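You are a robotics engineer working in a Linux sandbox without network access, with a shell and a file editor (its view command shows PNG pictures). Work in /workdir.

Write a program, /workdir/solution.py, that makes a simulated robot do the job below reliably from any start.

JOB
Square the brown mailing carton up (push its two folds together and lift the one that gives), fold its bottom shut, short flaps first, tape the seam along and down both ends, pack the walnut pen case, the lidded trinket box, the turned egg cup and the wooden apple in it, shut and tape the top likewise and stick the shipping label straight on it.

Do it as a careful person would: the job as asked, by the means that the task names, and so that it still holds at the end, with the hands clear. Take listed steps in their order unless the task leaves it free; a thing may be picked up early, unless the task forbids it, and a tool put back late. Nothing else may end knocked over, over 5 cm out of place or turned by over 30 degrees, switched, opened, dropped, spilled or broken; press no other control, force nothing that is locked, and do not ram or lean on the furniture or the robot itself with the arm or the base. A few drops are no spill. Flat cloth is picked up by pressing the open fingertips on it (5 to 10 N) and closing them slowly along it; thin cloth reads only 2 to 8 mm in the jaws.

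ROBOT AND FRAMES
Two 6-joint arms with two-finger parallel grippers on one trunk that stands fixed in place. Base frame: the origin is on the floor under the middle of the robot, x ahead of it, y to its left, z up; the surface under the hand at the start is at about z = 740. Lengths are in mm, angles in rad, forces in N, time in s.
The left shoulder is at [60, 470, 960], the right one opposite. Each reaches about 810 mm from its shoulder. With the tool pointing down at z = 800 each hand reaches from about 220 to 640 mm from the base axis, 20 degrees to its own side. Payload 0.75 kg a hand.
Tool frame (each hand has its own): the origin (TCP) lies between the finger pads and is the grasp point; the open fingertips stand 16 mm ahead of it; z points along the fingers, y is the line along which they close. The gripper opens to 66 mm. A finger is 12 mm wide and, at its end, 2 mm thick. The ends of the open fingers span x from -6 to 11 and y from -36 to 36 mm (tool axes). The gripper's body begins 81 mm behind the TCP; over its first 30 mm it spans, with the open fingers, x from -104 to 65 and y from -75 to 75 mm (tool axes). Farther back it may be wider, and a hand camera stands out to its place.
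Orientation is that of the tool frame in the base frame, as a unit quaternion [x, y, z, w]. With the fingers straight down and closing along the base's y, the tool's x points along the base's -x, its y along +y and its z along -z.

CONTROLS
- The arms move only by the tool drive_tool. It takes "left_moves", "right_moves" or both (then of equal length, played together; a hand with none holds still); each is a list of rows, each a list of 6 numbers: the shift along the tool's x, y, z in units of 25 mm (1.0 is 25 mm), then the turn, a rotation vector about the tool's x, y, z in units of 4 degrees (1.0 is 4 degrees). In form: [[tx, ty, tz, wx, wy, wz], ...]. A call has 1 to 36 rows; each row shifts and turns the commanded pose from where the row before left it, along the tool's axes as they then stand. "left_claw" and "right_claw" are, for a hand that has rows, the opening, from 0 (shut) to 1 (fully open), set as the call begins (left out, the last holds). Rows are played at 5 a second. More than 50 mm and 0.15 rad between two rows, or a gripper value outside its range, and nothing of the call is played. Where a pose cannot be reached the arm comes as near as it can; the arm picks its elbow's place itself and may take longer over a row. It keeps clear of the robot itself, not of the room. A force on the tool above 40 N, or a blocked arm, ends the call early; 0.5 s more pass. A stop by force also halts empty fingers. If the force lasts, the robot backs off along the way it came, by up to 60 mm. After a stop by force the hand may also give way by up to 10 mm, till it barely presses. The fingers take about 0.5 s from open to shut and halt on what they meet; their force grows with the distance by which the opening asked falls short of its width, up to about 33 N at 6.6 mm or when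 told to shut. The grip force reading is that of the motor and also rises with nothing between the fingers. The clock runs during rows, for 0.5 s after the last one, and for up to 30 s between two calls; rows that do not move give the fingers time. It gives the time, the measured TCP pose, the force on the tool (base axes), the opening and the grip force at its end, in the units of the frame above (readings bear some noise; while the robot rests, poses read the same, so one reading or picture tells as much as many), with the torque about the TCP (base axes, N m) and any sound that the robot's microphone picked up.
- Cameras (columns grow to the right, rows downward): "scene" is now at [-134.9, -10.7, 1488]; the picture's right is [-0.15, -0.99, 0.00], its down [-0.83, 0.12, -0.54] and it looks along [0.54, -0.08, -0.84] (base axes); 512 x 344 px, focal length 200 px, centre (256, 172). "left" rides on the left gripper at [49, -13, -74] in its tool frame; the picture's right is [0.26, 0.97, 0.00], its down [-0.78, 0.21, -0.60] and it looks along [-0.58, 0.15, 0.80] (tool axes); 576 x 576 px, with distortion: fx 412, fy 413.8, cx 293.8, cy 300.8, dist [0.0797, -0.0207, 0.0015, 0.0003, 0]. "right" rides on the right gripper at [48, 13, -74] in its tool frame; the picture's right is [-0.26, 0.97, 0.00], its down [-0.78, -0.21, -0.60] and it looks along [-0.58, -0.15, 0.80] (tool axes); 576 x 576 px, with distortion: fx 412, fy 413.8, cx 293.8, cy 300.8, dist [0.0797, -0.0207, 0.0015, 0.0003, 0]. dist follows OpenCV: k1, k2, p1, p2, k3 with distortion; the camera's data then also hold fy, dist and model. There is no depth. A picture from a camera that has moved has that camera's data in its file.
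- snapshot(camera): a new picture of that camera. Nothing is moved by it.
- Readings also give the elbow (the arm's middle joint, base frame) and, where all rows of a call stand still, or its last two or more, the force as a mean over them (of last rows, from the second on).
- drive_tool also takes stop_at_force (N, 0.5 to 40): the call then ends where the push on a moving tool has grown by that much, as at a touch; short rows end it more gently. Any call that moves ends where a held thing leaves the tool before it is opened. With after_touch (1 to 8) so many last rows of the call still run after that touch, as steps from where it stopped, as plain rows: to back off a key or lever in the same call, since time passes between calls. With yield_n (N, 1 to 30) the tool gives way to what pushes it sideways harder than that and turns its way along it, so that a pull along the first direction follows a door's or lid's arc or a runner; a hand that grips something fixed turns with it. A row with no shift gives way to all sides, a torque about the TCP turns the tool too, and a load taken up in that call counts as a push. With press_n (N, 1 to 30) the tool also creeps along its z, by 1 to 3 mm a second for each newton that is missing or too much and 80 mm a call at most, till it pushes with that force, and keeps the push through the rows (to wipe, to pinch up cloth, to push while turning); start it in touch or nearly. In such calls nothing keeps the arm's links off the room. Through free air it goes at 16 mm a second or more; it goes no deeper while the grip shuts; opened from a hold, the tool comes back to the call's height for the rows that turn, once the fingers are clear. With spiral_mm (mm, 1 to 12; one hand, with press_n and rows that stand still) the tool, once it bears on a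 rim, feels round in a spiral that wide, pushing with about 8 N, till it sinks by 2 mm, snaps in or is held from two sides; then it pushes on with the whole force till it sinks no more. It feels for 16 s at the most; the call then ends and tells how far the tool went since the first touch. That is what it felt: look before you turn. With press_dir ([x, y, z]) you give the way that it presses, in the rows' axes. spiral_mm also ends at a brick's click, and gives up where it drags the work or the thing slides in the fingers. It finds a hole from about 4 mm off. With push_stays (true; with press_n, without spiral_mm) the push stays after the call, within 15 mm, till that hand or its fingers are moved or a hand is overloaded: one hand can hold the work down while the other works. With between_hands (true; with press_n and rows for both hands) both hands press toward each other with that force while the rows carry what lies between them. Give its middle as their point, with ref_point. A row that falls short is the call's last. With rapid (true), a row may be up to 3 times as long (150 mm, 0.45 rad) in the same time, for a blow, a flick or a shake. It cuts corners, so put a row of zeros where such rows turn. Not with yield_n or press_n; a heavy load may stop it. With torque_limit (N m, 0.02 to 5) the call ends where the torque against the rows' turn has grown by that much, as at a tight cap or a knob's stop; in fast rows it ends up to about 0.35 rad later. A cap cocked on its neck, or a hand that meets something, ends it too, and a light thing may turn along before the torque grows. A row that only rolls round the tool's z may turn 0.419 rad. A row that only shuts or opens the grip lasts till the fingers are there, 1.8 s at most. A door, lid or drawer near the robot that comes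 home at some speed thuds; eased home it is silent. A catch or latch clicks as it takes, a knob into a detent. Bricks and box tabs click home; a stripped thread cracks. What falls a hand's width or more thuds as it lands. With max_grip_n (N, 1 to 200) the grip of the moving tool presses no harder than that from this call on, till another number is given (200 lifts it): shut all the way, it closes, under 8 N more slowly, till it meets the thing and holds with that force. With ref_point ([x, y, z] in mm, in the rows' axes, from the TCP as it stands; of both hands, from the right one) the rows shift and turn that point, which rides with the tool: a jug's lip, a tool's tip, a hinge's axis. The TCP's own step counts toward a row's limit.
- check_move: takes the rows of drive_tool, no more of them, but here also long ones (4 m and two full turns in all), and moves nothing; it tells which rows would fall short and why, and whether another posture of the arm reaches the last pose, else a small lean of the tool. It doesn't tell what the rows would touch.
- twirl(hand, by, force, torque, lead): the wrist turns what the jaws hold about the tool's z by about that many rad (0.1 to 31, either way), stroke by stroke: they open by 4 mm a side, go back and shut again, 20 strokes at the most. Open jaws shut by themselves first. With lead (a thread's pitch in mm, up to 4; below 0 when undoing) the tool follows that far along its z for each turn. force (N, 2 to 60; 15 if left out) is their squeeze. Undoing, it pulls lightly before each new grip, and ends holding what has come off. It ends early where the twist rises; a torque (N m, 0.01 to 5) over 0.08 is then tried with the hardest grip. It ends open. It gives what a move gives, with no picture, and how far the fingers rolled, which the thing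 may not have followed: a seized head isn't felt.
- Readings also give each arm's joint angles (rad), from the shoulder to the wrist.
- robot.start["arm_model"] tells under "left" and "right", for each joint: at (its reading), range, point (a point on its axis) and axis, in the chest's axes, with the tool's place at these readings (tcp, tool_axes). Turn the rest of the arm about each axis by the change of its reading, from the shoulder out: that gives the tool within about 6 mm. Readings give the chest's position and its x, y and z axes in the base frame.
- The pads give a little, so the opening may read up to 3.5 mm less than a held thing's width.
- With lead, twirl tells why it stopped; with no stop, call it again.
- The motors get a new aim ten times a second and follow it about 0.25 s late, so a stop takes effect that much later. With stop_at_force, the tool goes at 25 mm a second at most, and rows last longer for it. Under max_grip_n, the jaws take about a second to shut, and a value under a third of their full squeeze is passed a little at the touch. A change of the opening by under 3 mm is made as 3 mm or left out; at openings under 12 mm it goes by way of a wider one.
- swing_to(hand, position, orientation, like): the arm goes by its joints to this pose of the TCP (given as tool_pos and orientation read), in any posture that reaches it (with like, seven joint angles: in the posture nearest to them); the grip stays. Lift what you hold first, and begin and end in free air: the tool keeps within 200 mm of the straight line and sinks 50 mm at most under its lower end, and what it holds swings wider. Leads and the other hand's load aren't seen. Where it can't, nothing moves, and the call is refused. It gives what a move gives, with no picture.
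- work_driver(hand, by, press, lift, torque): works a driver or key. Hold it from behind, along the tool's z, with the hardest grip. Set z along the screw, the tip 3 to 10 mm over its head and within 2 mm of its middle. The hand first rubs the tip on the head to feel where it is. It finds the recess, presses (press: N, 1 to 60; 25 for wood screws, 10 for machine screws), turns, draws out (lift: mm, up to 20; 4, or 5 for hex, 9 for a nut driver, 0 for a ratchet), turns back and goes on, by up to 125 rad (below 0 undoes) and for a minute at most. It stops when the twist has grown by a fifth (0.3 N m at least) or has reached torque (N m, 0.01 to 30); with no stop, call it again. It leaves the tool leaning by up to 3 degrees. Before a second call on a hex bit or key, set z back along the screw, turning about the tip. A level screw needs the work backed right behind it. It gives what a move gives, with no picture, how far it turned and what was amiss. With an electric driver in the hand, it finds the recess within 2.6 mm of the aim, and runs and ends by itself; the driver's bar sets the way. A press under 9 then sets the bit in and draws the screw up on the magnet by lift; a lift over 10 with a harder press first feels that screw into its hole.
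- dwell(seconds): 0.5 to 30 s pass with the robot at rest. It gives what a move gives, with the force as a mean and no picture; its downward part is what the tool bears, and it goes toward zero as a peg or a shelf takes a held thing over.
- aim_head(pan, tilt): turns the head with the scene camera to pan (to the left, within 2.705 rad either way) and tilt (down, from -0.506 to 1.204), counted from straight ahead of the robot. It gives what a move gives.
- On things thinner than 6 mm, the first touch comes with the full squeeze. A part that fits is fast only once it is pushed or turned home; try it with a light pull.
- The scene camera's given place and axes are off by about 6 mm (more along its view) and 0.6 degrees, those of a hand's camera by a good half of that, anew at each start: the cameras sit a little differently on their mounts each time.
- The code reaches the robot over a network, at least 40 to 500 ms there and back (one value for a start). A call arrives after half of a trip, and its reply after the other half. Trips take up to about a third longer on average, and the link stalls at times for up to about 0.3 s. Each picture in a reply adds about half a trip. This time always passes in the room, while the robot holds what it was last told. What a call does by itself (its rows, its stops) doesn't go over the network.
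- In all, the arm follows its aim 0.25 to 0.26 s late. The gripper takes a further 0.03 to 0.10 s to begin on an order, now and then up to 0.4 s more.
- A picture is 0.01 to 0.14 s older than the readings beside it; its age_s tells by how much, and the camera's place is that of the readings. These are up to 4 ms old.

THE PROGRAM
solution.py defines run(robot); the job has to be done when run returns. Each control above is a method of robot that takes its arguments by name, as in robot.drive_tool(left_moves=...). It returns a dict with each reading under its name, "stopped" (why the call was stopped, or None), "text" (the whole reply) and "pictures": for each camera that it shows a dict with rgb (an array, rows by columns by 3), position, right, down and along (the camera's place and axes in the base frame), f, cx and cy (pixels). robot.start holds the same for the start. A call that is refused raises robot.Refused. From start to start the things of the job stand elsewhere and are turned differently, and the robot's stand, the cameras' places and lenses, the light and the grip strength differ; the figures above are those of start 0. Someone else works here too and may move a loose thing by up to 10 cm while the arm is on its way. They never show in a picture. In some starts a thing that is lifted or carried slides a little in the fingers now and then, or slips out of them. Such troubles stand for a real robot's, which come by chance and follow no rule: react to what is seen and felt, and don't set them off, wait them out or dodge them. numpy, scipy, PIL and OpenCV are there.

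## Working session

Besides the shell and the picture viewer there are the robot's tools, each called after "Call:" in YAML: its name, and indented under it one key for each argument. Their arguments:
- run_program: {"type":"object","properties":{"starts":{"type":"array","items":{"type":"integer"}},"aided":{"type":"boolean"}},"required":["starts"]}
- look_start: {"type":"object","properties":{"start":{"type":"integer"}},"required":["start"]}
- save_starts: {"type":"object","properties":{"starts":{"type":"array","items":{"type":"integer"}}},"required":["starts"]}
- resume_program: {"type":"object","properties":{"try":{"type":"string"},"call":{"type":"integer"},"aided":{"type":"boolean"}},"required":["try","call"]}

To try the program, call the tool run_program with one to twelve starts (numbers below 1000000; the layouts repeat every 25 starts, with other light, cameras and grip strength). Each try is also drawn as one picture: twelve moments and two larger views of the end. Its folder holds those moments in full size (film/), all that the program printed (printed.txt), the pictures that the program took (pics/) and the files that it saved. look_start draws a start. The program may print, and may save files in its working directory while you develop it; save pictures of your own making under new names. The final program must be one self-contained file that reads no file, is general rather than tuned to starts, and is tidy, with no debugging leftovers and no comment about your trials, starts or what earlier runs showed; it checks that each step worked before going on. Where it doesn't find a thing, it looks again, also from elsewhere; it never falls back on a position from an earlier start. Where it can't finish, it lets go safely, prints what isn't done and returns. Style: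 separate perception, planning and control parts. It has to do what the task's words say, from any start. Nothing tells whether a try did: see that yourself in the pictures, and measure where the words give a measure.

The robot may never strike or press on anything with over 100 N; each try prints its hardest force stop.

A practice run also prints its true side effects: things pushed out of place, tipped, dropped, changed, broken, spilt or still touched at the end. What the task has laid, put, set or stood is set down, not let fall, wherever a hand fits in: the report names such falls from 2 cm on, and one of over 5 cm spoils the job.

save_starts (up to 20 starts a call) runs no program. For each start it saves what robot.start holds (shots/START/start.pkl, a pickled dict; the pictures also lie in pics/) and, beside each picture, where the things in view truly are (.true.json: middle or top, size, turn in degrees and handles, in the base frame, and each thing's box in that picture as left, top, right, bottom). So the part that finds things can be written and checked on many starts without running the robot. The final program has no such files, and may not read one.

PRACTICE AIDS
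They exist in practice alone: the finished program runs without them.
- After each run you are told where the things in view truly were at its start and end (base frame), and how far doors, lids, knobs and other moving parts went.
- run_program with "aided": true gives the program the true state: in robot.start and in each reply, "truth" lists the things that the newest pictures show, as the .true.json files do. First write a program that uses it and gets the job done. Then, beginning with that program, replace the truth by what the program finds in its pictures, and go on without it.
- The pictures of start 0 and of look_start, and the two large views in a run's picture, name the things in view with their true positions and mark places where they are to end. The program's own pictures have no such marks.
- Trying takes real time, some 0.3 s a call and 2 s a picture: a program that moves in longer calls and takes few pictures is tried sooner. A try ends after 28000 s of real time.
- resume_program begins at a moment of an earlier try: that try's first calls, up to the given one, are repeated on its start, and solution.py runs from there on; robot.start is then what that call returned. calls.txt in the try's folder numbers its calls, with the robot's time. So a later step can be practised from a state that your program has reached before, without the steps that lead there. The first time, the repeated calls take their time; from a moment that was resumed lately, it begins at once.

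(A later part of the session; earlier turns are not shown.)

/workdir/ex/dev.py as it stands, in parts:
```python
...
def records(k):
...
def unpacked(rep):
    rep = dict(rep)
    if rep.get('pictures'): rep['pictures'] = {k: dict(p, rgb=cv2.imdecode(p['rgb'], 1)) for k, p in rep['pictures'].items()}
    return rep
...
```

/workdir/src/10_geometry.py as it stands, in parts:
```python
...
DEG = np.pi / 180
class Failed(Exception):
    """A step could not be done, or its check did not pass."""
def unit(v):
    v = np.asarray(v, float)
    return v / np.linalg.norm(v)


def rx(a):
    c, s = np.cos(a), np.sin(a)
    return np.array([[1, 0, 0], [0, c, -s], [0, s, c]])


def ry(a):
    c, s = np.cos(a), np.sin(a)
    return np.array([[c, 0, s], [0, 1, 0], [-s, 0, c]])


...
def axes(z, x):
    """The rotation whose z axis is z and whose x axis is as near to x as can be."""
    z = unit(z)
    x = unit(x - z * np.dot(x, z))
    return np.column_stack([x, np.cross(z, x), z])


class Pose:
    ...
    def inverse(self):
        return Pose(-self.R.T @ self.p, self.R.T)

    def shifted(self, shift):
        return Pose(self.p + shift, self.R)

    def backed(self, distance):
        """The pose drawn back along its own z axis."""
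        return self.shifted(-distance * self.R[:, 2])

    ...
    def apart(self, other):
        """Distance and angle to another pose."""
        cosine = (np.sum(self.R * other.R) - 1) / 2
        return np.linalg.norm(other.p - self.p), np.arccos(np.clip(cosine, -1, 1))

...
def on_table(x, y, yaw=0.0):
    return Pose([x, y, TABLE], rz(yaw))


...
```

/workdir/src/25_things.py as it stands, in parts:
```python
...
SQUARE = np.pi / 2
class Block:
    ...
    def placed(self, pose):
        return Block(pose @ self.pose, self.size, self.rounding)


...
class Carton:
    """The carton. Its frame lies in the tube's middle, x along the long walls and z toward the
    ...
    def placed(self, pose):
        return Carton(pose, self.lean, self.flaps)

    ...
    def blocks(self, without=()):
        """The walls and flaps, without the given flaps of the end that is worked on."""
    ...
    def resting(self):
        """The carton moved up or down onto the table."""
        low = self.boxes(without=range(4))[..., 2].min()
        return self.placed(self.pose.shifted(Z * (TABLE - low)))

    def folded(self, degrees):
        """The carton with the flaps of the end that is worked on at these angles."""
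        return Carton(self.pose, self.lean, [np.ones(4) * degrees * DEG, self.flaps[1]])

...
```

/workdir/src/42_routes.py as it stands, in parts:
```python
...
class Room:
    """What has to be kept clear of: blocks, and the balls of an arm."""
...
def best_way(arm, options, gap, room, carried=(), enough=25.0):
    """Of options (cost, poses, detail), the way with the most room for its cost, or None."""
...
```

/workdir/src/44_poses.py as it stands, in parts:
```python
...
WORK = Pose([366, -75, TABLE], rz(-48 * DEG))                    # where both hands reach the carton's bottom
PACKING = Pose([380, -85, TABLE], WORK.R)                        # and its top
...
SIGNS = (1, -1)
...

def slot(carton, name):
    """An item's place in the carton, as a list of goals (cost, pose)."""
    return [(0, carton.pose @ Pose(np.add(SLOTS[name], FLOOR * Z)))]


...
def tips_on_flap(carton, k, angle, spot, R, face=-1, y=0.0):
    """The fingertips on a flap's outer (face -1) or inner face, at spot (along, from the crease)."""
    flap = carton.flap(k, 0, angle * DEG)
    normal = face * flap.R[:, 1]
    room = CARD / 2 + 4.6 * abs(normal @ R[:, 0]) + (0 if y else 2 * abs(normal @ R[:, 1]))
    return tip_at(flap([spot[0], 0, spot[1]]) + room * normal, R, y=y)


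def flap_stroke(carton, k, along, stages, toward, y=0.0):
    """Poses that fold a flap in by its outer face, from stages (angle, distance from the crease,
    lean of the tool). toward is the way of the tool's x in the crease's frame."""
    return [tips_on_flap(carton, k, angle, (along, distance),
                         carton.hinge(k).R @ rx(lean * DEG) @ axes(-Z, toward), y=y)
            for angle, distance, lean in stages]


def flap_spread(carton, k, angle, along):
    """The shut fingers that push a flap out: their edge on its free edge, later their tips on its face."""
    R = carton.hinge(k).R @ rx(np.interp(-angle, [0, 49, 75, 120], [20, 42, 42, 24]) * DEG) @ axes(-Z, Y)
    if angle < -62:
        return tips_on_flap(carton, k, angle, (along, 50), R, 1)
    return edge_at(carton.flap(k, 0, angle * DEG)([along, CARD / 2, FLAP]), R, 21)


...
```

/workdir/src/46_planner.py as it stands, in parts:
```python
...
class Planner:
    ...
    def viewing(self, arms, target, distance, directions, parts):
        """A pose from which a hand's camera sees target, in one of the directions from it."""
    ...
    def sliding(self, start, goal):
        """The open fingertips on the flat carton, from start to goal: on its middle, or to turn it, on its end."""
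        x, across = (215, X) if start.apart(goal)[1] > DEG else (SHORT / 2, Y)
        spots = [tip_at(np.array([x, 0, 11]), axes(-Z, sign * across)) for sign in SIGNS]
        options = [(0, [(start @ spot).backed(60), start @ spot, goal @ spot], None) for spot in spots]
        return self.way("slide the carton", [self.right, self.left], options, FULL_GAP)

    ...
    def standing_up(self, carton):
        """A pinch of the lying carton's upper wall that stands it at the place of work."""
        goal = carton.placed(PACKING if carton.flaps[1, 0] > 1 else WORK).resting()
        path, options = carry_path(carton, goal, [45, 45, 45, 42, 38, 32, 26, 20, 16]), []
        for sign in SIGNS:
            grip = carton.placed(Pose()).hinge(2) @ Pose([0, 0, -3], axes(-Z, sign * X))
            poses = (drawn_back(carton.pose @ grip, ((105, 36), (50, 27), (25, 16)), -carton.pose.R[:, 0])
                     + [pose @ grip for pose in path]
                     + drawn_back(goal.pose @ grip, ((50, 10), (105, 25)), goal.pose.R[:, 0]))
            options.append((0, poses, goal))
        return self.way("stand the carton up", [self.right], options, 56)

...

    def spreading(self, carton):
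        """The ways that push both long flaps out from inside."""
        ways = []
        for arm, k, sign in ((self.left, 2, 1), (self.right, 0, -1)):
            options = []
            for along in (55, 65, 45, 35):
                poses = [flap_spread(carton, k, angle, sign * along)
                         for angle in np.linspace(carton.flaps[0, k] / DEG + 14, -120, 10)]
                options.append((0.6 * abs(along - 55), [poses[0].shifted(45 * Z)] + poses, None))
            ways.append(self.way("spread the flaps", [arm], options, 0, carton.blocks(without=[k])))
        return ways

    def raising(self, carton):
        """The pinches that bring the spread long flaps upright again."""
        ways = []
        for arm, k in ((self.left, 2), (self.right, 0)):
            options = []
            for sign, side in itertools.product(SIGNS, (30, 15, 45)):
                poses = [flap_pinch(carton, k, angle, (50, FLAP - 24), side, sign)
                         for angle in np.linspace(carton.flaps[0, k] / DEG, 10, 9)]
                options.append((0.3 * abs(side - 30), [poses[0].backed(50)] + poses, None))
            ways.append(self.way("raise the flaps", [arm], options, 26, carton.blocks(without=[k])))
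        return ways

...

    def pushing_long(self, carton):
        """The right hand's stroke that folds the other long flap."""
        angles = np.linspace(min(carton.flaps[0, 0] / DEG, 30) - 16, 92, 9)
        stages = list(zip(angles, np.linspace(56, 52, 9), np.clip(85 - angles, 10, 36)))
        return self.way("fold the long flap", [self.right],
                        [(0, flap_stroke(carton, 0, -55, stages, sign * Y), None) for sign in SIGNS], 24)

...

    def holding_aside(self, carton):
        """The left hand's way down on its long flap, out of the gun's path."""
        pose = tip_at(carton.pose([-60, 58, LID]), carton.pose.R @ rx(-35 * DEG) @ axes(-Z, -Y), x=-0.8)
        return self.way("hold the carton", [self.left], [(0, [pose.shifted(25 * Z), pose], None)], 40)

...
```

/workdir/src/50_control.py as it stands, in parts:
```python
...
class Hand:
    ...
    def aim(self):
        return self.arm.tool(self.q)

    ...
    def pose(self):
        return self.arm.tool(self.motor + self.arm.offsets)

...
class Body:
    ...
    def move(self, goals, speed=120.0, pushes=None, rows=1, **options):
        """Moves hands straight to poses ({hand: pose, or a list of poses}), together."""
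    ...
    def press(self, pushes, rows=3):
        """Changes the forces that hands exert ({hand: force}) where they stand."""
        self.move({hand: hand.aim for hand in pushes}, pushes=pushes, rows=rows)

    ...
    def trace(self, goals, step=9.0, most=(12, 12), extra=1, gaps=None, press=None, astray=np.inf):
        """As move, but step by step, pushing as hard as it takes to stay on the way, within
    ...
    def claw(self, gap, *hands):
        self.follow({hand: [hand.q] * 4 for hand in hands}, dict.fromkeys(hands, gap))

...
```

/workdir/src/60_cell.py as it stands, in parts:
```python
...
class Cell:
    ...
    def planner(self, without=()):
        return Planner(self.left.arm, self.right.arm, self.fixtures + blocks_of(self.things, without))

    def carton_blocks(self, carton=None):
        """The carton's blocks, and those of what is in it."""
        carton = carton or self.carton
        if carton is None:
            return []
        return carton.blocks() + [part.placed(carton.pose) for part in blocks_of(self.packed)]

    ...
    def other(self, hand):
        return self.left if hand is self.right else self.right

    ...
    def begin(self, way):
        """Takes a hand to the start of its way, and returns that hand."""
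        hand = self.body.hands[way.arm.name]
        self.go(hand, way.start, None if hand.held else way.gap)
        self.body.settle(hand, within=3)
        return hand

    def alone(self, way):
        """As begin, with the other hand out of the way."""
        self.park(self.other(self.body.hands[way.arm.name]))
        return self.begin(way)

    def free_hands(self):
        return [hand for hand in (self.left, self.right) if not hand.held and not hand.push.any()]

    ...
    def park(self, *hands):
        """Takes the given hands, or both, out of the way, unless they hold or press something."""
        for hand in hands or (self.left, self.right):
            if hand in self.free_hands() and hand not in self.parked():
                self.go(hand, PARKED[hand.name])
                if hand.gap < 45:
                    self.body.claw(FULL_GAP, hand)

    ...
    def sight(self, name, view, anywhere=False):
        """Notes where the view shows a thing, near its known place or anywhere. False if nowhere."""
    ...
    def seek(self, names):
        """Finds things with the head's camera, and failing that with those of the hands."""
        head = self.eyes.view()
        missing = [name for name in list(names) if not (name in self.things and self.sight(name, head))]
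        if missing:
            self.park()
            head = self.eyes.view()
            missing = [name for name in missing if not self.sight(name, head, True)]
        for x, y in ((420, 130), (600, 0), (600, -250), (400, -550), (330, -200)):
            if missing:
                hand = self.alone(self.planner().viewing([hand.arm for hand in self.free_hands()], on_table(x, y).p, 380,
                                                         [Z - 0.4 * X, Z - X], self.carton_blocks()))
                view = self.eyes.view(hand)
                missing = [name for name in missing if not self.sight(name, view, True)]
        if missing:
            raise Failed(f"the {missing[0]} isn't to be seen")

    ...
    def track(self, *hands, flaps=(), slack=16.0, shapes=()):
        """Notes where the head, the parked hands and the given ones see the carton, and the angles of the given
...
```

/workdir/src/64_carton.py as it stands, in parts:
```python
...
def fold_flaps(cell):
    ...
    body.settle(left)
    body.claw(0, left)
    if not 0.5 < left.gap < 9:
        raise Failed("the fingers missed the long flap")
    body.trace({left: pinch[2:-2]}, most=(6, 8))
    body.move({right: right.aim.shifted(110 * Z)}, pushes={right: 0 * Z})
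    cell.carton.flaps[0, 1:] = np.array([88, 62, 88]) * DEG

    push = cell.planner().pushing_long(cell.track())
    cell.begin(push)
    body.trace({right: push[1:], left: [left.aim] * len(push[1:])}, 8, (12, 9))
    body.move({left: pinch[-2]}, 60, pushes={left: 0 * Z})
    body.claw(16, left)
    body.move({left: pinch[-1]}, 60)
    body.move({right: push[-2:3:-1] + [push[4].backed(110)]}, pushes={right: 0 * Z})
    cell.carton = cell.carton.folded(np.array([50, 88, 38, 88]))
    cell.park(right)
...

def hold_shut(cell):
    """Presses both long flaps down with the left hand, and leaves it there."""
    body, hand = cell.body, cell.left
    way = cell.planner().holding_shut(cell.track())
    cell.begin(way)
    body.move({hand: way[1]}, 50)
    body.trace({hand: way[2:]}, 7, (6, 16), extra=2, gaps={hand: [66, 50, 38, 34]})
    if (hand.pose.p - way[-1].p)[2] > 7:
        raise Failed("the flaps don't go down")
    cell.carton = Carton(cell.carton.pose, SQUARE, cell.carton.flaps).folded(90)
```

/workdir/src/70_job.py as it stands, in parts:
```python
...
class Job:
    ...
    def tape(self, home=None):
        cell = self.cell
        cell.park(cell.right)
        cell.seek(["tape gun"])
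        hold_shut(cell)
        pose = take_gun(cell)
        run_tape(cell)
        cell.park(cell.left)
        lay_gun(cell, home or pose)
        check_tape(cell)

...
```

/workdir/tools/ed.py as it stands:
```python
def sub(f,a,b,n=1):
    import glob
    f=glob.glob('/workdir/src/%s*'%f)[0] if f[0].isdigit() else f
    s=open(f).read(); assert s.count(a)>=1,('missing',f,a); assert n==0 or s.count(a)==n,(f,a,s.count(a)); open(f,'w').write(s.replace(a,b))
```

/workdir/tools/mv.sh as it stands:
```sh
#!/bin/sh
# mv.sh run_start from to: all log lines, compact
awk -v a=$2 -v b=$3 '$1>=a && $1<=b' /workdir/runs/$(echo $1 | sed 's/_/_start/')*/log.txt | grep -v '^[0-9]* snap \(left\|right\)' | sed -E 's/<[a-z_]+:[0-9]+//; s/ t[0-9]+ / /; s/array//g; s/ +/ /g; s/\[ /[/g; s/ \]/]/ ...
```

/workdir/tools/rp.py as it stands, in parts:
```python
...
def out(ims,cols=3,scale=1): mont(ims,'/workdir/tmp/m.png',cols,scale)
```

```bash
cd /workdir && W=150 tools/mv.sh 067_2 603 617 | cut -c1-120 && cat > tmp/v1.py <<'E'
exec(open('/workdir/tools/rp.py').read())
ims=[]
R=records('67_2')
for n in (603,623,625,629,632,634):
    name,a,rep=R[n]
    im=unpacked(rep)['pictures'][a['camera']]['rgb'][...,::-1]
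    if a['camera']=='scene': im=cv2.resize(im[40:232,160:352],(576,576))
    ims.append((255*(im/255.)**.7).astype(np.uint8))
out(ims,3,0.6)
E
python3 tmp/v1.py; sed -n '/^def clear/,$p' src/62_handling.py
```

```text
603 SIGHT pen case right True [646 -149] -86 err [1 0] -2 age 0 0s
604 begin:1974| r [686 -200 822] lag [2 2 6] F [-6 -2 1] gap 0
605 settle:1895| r [689 -199 827] lag [-0 1 1] F [-3 -2 1] gap 0
606 rake:2180| r [690 -196 776] lag [-1 -1 -2] F [0 0 1] gap 0
607 settle:1895| r [688 -198 769] lag [1 0 4] F [-7 -3 1] gap 0
608 settle:1895| r [690 -200 773] lag [-0 2 1] F [4 1 -2] gap 0
609 settle:1895| r [688 -197 773] lag [0 -0 0] F [7 5 -2] gap 0
610 trace:1878| r [676 -200 772] lag [-0 -0 1] F [7 4 -2] push [0 0 0] gap 0
611 trace:1878| r [664 -203 772] lag [-0 0 1] F [5 2 -3] push [0 -0 0] gap 0
612 trace:1878| r [650 -204 774] lag [-0 -0 -0] F [5 3 -2] push [-0 -0 1] gap 0
613 trace:1878| r [637 -205 773] lag [0 -0 0] F [6 4 -3] push [-0 -0 1] gap 0
614 trace:1878| r [630 -206 772] lag [1 1 1] F [0 1 -2] push [-0 -0 1] gap 0
615 trace:1878| r [631 -207 774] lag [-0 1 0] F [3 1 -2] push [0 0 2] gap 0
616 rake:2184| r [639 -207 827] lag [-0 -0 1] F [0 0 -2] gap 0
617 park:1993| r [312 -473 1183] lag [0 2 -0] F [3 -1 2] gap 0
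def clear(cell, keep_free, names):
    """Puts the named things aside, and with them the items that hem them in."""
    names = sorted(names, key=lambda name: -np.ptp(THINGS[name].skin[:, 0]))    # the big ones first
    hemming = [name for name in ITEMS if name in cell.things and name not in names
               and any(cell.things[name].apart(cell.things[other])[0] < 120 for other in names)]
    while names:
        moved = next((name for name in names + hemming if put_aside(cell, name, keep_free)), None)
        if moved is None:
            raise Failed(f"there is no way to put the {names[0]} aside")
        (names if moved in names else hemming).remove(moved)


def fetch(cell, name, goals, tilts, rise=20):
    """As move_item, but if need be the item is first brought to a handier place, and other items
    are cleared out of its way."""
    thing, shoulder = THINGS[name], cell.right.arm.shoulder

    def handier():
        now = cell.things[name].p
        return [(cost, spot) for cost, spot in spots_for(cell, name) if np.linalg.norm(spot.p - now) > 30
                and np.linalg.norm(spot.p - shoulder) < max(np.linalg.norm(now - shoulder) - 25, 560)]

    for _ in range(6):
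        cell.park()
        cell.track()
        cell.seek([each for each in ITEMS if each in cell.things])
        pose = move_item(cell, name, goals, tilts, rise)
        if pose:
            return pose
        if move_item(cell, name, handier, ALL_GRIPS):
            continue
        ways, passed = item_ways(cell, name, handier(), ALL_GRIPS, without=ITEMS), [cell.things[name]]
        if not ways and thing.symmetry:
            ways = cell.planner(ITEMS).raking(thing, cell.things[name], cell.carton_blocks())
            passed = ways and ways[0].detail
        if not ways:
            return None
        keep_free = swept_room(ways[:1], [part for each in passed for part in thing.blocks_at(each)])
        others = [each for each in ITEMS if each in cell.things and each != name
                  and intrudes(keep_free, each, cell.things[each])]
        if others:
            clear(cell, keep_free, others)
        elif thing.symmetry:
            rake(cell, name)
    return None


def pack(cell, name):
    """Puts an item in its place in the carton."""
    if not fetch(cell, name, lambda: slot(cell.carton, name), UPRIGHT_GRIPS, 100):
        raise Failed(f"the {name} can't be brought to the carton")
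    cell.packed[name] = cell.carton.pose.inverse() @ cell.things.pop(name)
```

View /workdir/tmp/m.png

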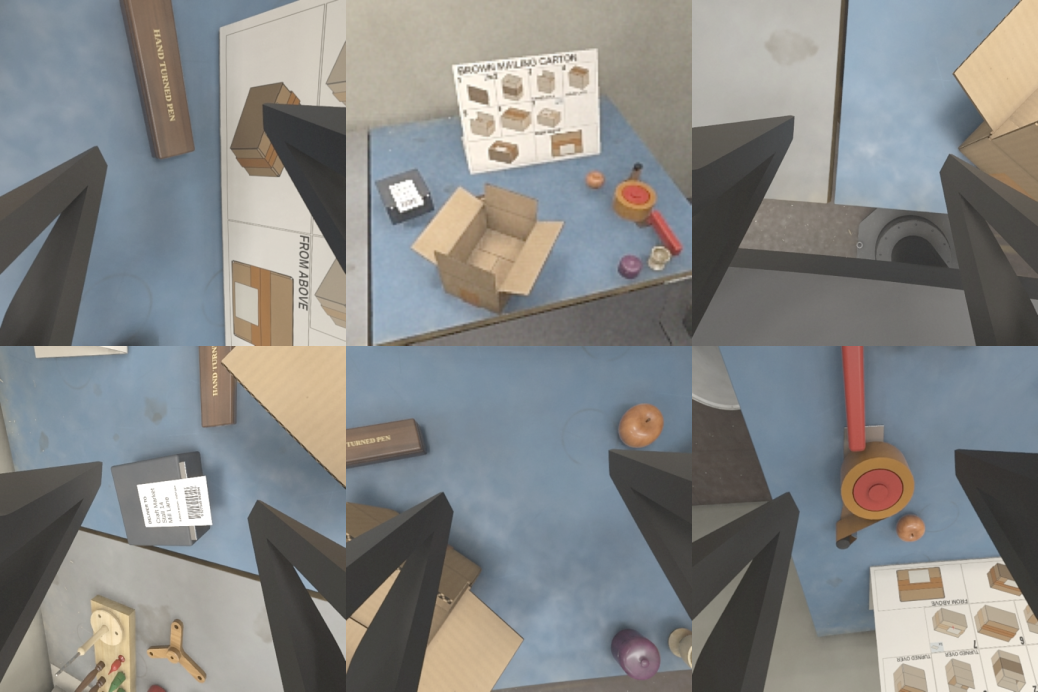

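```bash
cd /workdir
python3 - <<'E'
import sys,re; sys.path.append('tools')
from ed import sub
def between(f,a,b,new):
    import glob
    f=glob.glob('/workdir/src/%s*'%f)[0]; s=open(f).read(); i=s.index(a); j=s.index(b,i) if b else len(s); open(f,'w').write(s[:i]+new+s[j:])
between('46','    def spreading(','    def raising(','''    def spreading(self, carton):
        """The ways that push both long flaps out from inside, opposite each other."""
        pairs = []
        for along in (55, 65, 45, 35):
            ways = []
            for arm, k, sign in ((self.left, 2, 1), (self.right, 0, -1)):
                poses = [flap_spread(carton, k, angle, sign * along)
                         for angle in np.linspace(carton.flaps[0, k] / DEG + 14, -120, 10)]
                ways.append(best_way(arm, [(0.4 * abs(along - 55), [poses[0].shifted(45 * Z)] + poses, None)], 0,
                                     Room(self.blocks + carton.blocks(without=[k]))))
            pairs += [ways] * all(ways)
        if not pairs:
            raise Failed("there is no room or reach to spread the flaps")
        return max(pairs, key=lambda ways: min(min(way.room, 20) - way.cost for way in ways))

''')
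between('46','    def pushing_long(','    def holding_aside(','''    def pushing_long(self, carton, along, gap):
        """The right hand's stroke that folds the other long flap, at that place along it."""
        angles = np.linspace(min(carton.flaps[0, 0] / DEG, 30) - 16, 92, 9)
        stages = list(zip(angles, np.linspace(56, 52, 9), np.clip(85 - angles, 6, 36 if along < 0 else 48)))
        return self.way("fold the long flap", [self.right],
                        [(0, flap_stroke(carton, 0, along, stages, sign * Y), None) for sign in SIGNS], gap)

    def holding_shut(self, carton):
        """The left hand's stroke that presses its long flap down with one finger, and ends with the other
        finger across the seam."""
        options = [(0.3 * (45 - most), [
            tips_on_flap(carton, 2, angle, (72, 53), carton.pose.R @ rx(-min(90 - angle, most) * DEG) @ ry(-15 * DEG) @ axes(-Z, -X), y=18)
            for angle in range(0, 91, 15)], None) for most in (45, 35, 25)]
        return self.way("hold the flaps down", [self.left], options, 34)

''')
between('64','    push = cell.planner().pushing_long(cell.track())',None,'''    push = cell.planner().pushing_long(cell.track(), -55, 24)
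    cell.begin(push)
    body.trace({right: push[1:], left: [left.aim] * len(push[1:])}, 8, (12, 9))
    body.move({right: push[-2:3:-1] + [push[4].backed(60)]}, pushes={right: 0 * Z})
    cell.carton.flaps[0, 0] = 40 * DEG
    pin_flap(cell)
    body.move({left: pinch[-2]}, 60, pushes={left: 0 * Z})
    body.claw(16, left)
    body.move({left: pinch[-1]}, 60)
    cell.carton.flaps[0, 2] = 25 * DEG


def pin_flap(cell):
    """Presses the right hand's long flap down near its far end, which keeps the carton from sliding."""
    body, hand = cell.body, cell.right
    way = cell.planner().pushing_long(cell.track(), 68, 44)
    cell.begin(way)
    body.trace({hand: way[1:]}, 10, (6, 8))
    body.press({hand: -13 * Z})
    if (hand.pose.p - way[-1].p)[2] > 7:
        raise Failed("the long flap doesn't go down")
    cell.carton.flaps[0, 0] = SQUARE


def hold_shut(cell):
    """Presses both long flaps down with the left hand, and leaves it there. A carton that has strayed
    is drawn back to its place with both hands meanwhile."""
    body, left, right = cell.body, cell.left, cell.right
    if not right.push.any():
        cell.park()
        cell.carton = cell.carton.folded(np.array([40, 88, 40, 88]))
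        pin_flap(cell)
    carton = cell.track()
    way = cell.planner().holding_shut(carton)
    cell.begin(way)
    body.trace({left: way[1:]}, 9, (6, 12))
    body.press({left: -12 * Z})
    if (left.pose.p - way[-1].p)[2] > 7:
        raise Failed("the flaps don't go down")
    cell.carton = Carton(carton.pose, SQUARE, carton.flaps).folded(90)
    home = cell.carton.placed(work_place(carton)).resting()
    if np.any(np.array(home.pose.apart(carton.pose)) > [25, 8 * DEG]):
        shift = home.pose @ carton.pose.inverse()
        body.trace({hand: shift @ hand.aim for hand in (left, right)}, 10, (9, 0), extra=2, press=-10 * Z)
        body.press({hand: -12 * Z for hand in (left, right)})
        cell.carton = home
    body.move({right: right.aim.backed(70)}, 60, pushes={right: 0 * Z})
    cell.park(right)
    cell.track(slack=24)
''')
sub('46','''        goal = carton.placed(PACKING if carton.flaps[1, 0] > 1 else WORK).resting()''','''        goal = carton.placed(work_place(carton)).resting()''')
sub('44','''def slot(carton, name):''','''def work_place(carton):
    return PACKING if carton.flaps[1, 0] > 1 else WORK


def slot(carton, name):''')
sub('70','''        cell.park(cell.right)
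        cell.seek(["tape gun"])
        hold_shut(cell)
''','''        hold_shut(cell)
        cell.seek(["tape gun"])
''')
# seek
between('60','        for x, y in ((420, 130)','        if missing:\n            raise Failed(f"the {missing[0]} isn\'t to be seen")','''        known = [self.things[name].p + step for name in missing if name in self.things
                 for step in 90 * np.array([0 * X, Y, -Y, -X, X])]
        for spot in known + [on_table(x, y).p for x in (600, 440, 300) for y in (100, -80, -260, -440, -620)]:
            if missing and cv2.pointPolygonTest(self.table, tuple(spot[:2]), True) > -60:
                directions = [Z + 0.3 * unit((spot - self.carton.pose.p) * [1, 1, 0]), Z, Z - 0.4 * X, Z - X]
                way = self.planner().viewing([hand.arm for hand in self.free_hands()], spot, 380, directions, self.carton_blocks())
                view = way and self.eyes.view(self.alone(way))
                missing = [name for name in missing if not (view and self.sight(name, view, True))]
''')
E
grep -n "viewing(" src/*.py; sed -n '/^def looking/,/^def /p' src/*.py | head -20; cat src/34_finding.py
```

```text
src/46_planner.py:20:    def viewing(self, arms, target, distance, directions, parts):
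src/60_cell.py:132:                way = self.planner().viewing([hand.arm for hand in self.free_hands()], spot, 380, directions, self.carton_blocks())
src/60_cell.py:148:                first = self.planner().viewing([first.arm], before.p, 270, [Z + k * unit(first.arm.shoulder - before.p)
src/66_taping.py:87:        cell.begin(cell.planner().viewing([hand.arm], carton.pose([end * (END - 15), 0, LID]), 280, directions,
def looking(arm, eye, target, up, above):
    """The tool pose that puts the hand's camera at eye, with target that angle above the
    picture's middle, where the fingers hide less."""
    pose = Pose(eye, axes(target - eye, np.cross(target - eye, up))) @ arm.mount.inverse()
    return pose.turned(-above * pose.R[:, 1], eye)


def faces(way, points):
# ======================================================================================
# Perception: finding things
# ======================================================================================

WORK_AREA = np.array([[120.0, -850.0], [760.0, 520.0]])


def placed_looks(looks, pose):
    return {colour: [pose(points) for points in solids] for colour, solids in looks.items()}


def mean_under(image, mask):
    """The image's mean under the mask, for each place of that."""
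    return cv2.matchTemplate(image, np.float32(mask / max(mask.sum(), 1)), cv2.TM_CCORR)


def search(view, looks, guess, yaws, area, avoid, least_seen=0.6):
    """Yields, best first, the poses at which looks match the picture, and how well (up to 1). They
    differ from guess by a shift within area and a turn about the vertical by one of yaws. What
    is hidden doesn't count against a pose, as long as the share least_seen is in view."""
    points = guess(np.concatenate(sum(looks.values(), [])))
    z, extent = points[:, 2].mean(), np.linalg.norm(points - guess.p, axis=1).max()
    cell = np.clip(extent / 30, 2.0, 5.0)
    half = int((1.5 * extent + 20) / cell)
    low, high = np.array(area[0]) - half * cell, np.array(area[1]) + half * cell
    blocked, seen = view.from_above(avoid, z, low, high, cell)
    seen = np.float32(seen & (blocked == 0))
    layers = {colour: seen * view.from_above(np.clip(2 * view.likeness(colour), -1, 1), z, low, high, cell)[0]
              for colour in looks}
    rim, matches = np.ones((2 * int(9 / cell) + 1,) * 2, np.uint8), []
    for yaw in yaws:
        match = 0
        for colour, solids in placed_looks(looks, Pose(guess.p, rz(yaw) @ guess.R)).items():
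            rays = [points - view.pose.p for points in solids]
            shadows = [view.pose.p + ray * (z - view.pose.p[2]) / np.minimum(ray[:, 2:], -1) for ray in rays]
            inside = filled((2 * half + 1,) * 2, [(s - guess.p)[:, 1::-1] / cell + half for s in shadows])
            around = cv2.dilate(inside, rim, iterations=2) - cv2.dilate(inside, np.ones((3, 3)))
            within, without = (mean_under(layers[colour], mask)
                               / np.maximum(mean_under(seen, mask), least_seen) ** 0.7 for mask in (inside, around))
            match += np.minimum((within - without) / 2, np.minimum(within, -without) + 0.25) / len(looks)
        matches.append(match)
    best, turns = np.max(matches, axis=0), np.argmax(matches, axis=0)
    while best.max() > -1:
        peak = np.unravel_index(best.argmax(), best.shape)
        yield Pose([*(area[0] + cell * np.array(peak)), guess.p[2]], rz(yaws[turns[peak]]) @ guess.R), best[peak]
        cv2.circle(best, (int(peak[1]), int(peak[0])), int(extent / cell), -1.0, -1)


def fit_outlines(views, model, start, spread, slack, others=()):
    """Fits the numbers x, of which model(x) gives looks, to the views. slack (mm) is how far
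    the first guess may be off; others are solids whose neighbourhood is left out. Returns x,
    its uncertainty, and the share of the expected outline that was found in place."""
    start, avoid = np.r_[start, 0.0], [view.covered(others) for view in views]
    images, x = [{colour: view.likeness(colour) for colour in model(start[:-1])} for view in views], start
    for reach in (slack, slack / 2, slack / 4, 0):
        looks, outlines = model(x[:-1]), []
        middle = np.concatenate(sum(looks.values(), [])).mean(axis=0)
        for view, image, mask in zip(views, images, avoid):
            pixels = reach * view.focal[0] / np.linalg.norm(middle - view.pose.p) + (4 if view.hand else 2)
            noise = max(pixels / 4, 1.5 if view.hand else 0.5)
            outlines += [(Outline(view, solids, mask).snap(image[colour], pixels), colour, noise)
                         for colour, solids in looks.items()]

        def misses(x):    # the last number is how much the head's blur shrinks an outline
            looks = model(x[:-1])
            return np.concatenate([(o.misses(looks[colour]) - x[-1] * (o.view.hand is None)) / noise
                                   for o, colour, noise in outlines])

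        x, error = robust_fit(misses, x, [*spread, 1.0], 1.0, start, rounds=3)
    expected = sum(outline.expected for outline, _, _ in outlines)
    return x[:-1], error[:-1], np.sum(np.abs(misses(x)) < 2) / max(expected, 8)


def near(pose, distance):
    return pose.p[:2] + [[-distance], [distance]]


def find_on_table(view, looks, symmetry, guess=None, others=(), facing=0.0):
    """The pose of something that stands on the table, or None. It is sought near guess, if
    that is given, else all over the table, turned by at most a right angle from facing."""

    def fitted(pose):
        x, error, found = fit_outlines([view], lambda x: placed_looks(looks, on_table(*x)), [*pose.p[:2], pose.yaw],
                                       [15, 15, 0.15 if symmetry else 1e-6], 8, others)
        return (on_table(*x), found) if found > 0.3 and max(error[:2]) < 5 else (pose, 0.0)

    step, avoid, finds = 6 * DEG * bool(symmetry), view.covered(others), [(0.0, None)]
    if guess is None:
        guess, area, steps, least_seen = on_table(450, -150, facing), WORK_AREA, np.arange(-15, 15), 0.8
    else:
        unmoved, found = fitted(guess)
        if found > 0.6:
            return unmoved
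        area, steps, least_seen = near(guess, 130), np.arange(-8, 9), 0.4
    for rough, match in itertools.islice(search(view, looks, guess, np.unique(steps * step), area, avoid, least_seen), 6):
        if match > 0.2:
            pose, match = next(search(view, looks, rough, np.unique(np.arange(-2, 3) * step / 2), near(rough, 20),
                                      avoid, least_seen), (rough, 0))
            pose, found = fitted(pose)
            finds.append((match + found / 2, pose))
    merit, pose = max(finds, key=lambda find: find[0])
    return pose if merit > (1.05 if area is WORK_AREA else 0.8) else None


def fit_held(views, looks, tool, held, others=()):
    """The pose on the tool of a thing that may have slid or turned between the fingers, or None."""

    def changed(x):
        return held.turned(x[2] * Y, FINGERTIP * Z).shifted([x[0], 0, x[1]])

    fits = [fit_outlines(views, lambda x: placed_looks(looks, tool @ changed(x)), [0, slid, turned * DEG],
                         [6, 12, 0.25], 6, others) for slid in (0, 12) for turned in range(-72, 33, 8)]
    x, error, found = max(fits, key=lambda fit: fit[2])
    return changed(x) if found > 0.42 and max(error[:2]) < 3 else None


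def fit_carton(views, carton, others=(), loose=(), slack=16.0):
    """The carton as the views show it, near the given one, or None. Of its flaps, the loose
    ones may stand at other angles, and so may its walls as long as neither end is shut."""

    def changed(x):
        flaps = carton.flaps.copy()
        flaps[0, list(loose)] = x[4:]
        return Carton(Pose([*x[:2], carton.pose.p[2]], rz(x[2]) @ carton.pose.R), x[3], flaps).resting()

    start = np.r_[carton.pose.p[:2], 0, carton.lean, carton.flaps[0, list(loose)]]
    shears = carton.lean > 2 * FLAT_LEAN and carton.flaps[:, 0].max() < 80 * DEG
    spread = [slack, slack, 0.15, 0.008 * slack if shears else 1e-6] + [0.3] * len(loose)

    def fit(start):
        return fit_outlines(views, lambda x: {"card": list(changed(x).boxes())}, start, spread, slack, others)

    best = fit(start)
    for k in range(4, len(start)):
        other = max((fit(np.r_[best[0][:k], angle * DEG, best[0][k + 1:]]) for angle in (0, -22, -44, -66, -88)),
                    key=lambda each: each[2])
        best = other if other[2] > best[2] + 0.025 else best
    x, error, found = best
    return changed(x) if found > 0.55 and max(error[:2]) < 4 else None


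def find_carton(view, shapes, others=()):
    """The carton, shaped and resting like one of the given ones but up to a hand's length from it."""
    best, top = None, 0.4
    for carton in shapes:
        pose, match = next(search(view, {"card": list(carton.placed(Pose()).boxes())}, carton.pose,
                                  np.arange(-8, 9) * 5 * DEG, near(carton.pose, 150), view.covered(others)), (None, 0))
        if match > top:
            best, top = carton.placed(pose), match
    return best


def find_table(view):
    """The corners (x, y) of the blue table top."""
    low, cell = np.array([100.0, -1000.0]), 8.0
    layer, seen = view.from_above(view.likeness("table"), TABLE, low, [900, 700], cell)
    blue = cv2.morphologyEx(((layer > 0) & seen).astype(np.uint8), cv2.MORPH_OPEN, np.ones((3, 3)))
    count, labels, stats, _ = cv2.connectedComponentsWithStats(blue)
    large = [k for k in range(1, count) if stats[k, cv2.CC_STAT_AREA] > 0.15 * stats[1:, cv2.CC_STAT_AREA].max()]
    if not large:
        raise Failed("the table isn't to be seen")
    return cv2.boxPoints(cv2.minAreaRect((low + cell * np.argwhere(np.isin(labels, large))).astype(np.float32)))


def taped_share(view, carton, points):
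    """The share of those points on the carton's seam that the view shows to be more orange than
    the card on both sides, or None if it shows too few of them."""
    pixels = view.project(carton.pose(np.array(points)[:, None] + np.outer([-9, 9, -46, 46], Y)))
    seen = np.all(view.holds(pixels) & (view.sample(view.hidden, pixels) == 0), axis=1)
    warmth = view.sample(view.warmth, pixels)[seen]
    if seen.mean() < 0.5:
        return None
    return np.mean(warmth[:, :2].min(axis=1) > warmth[:, 2:].mean(axis=1) + 0.03)
```

```bash
cd /workdir && wc -l src/* && ls runs | tail -20
```

```text
   117 src/10_geometry.py
   110 src/20_arm.py
   170 src/25_things.py
   209 src/30_camera.py
   116 src/32_calibration.py
   173 src/34_finding.py
    94 src/40_paths.py
   175 src/42_routes.py
   158 src/44_poses.py
   367 src/46_planner.py
   247 src/50_control.py
   183 src/60_cell.py
   219 src/62_handling.py
   266 src/64_carton.py
   131 src/66_taping.py
    97 src/70_job.py
  2832 total
063_start0
064_start0
065_start0
066_start0
066_start10
066_start11
066_start2
066_start4
066_start5
066_start6
066_start8
067_start0
067_start10
067_start2
067_start4
067_start6
067_start8
068_start4
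069_start4
070_start4
```

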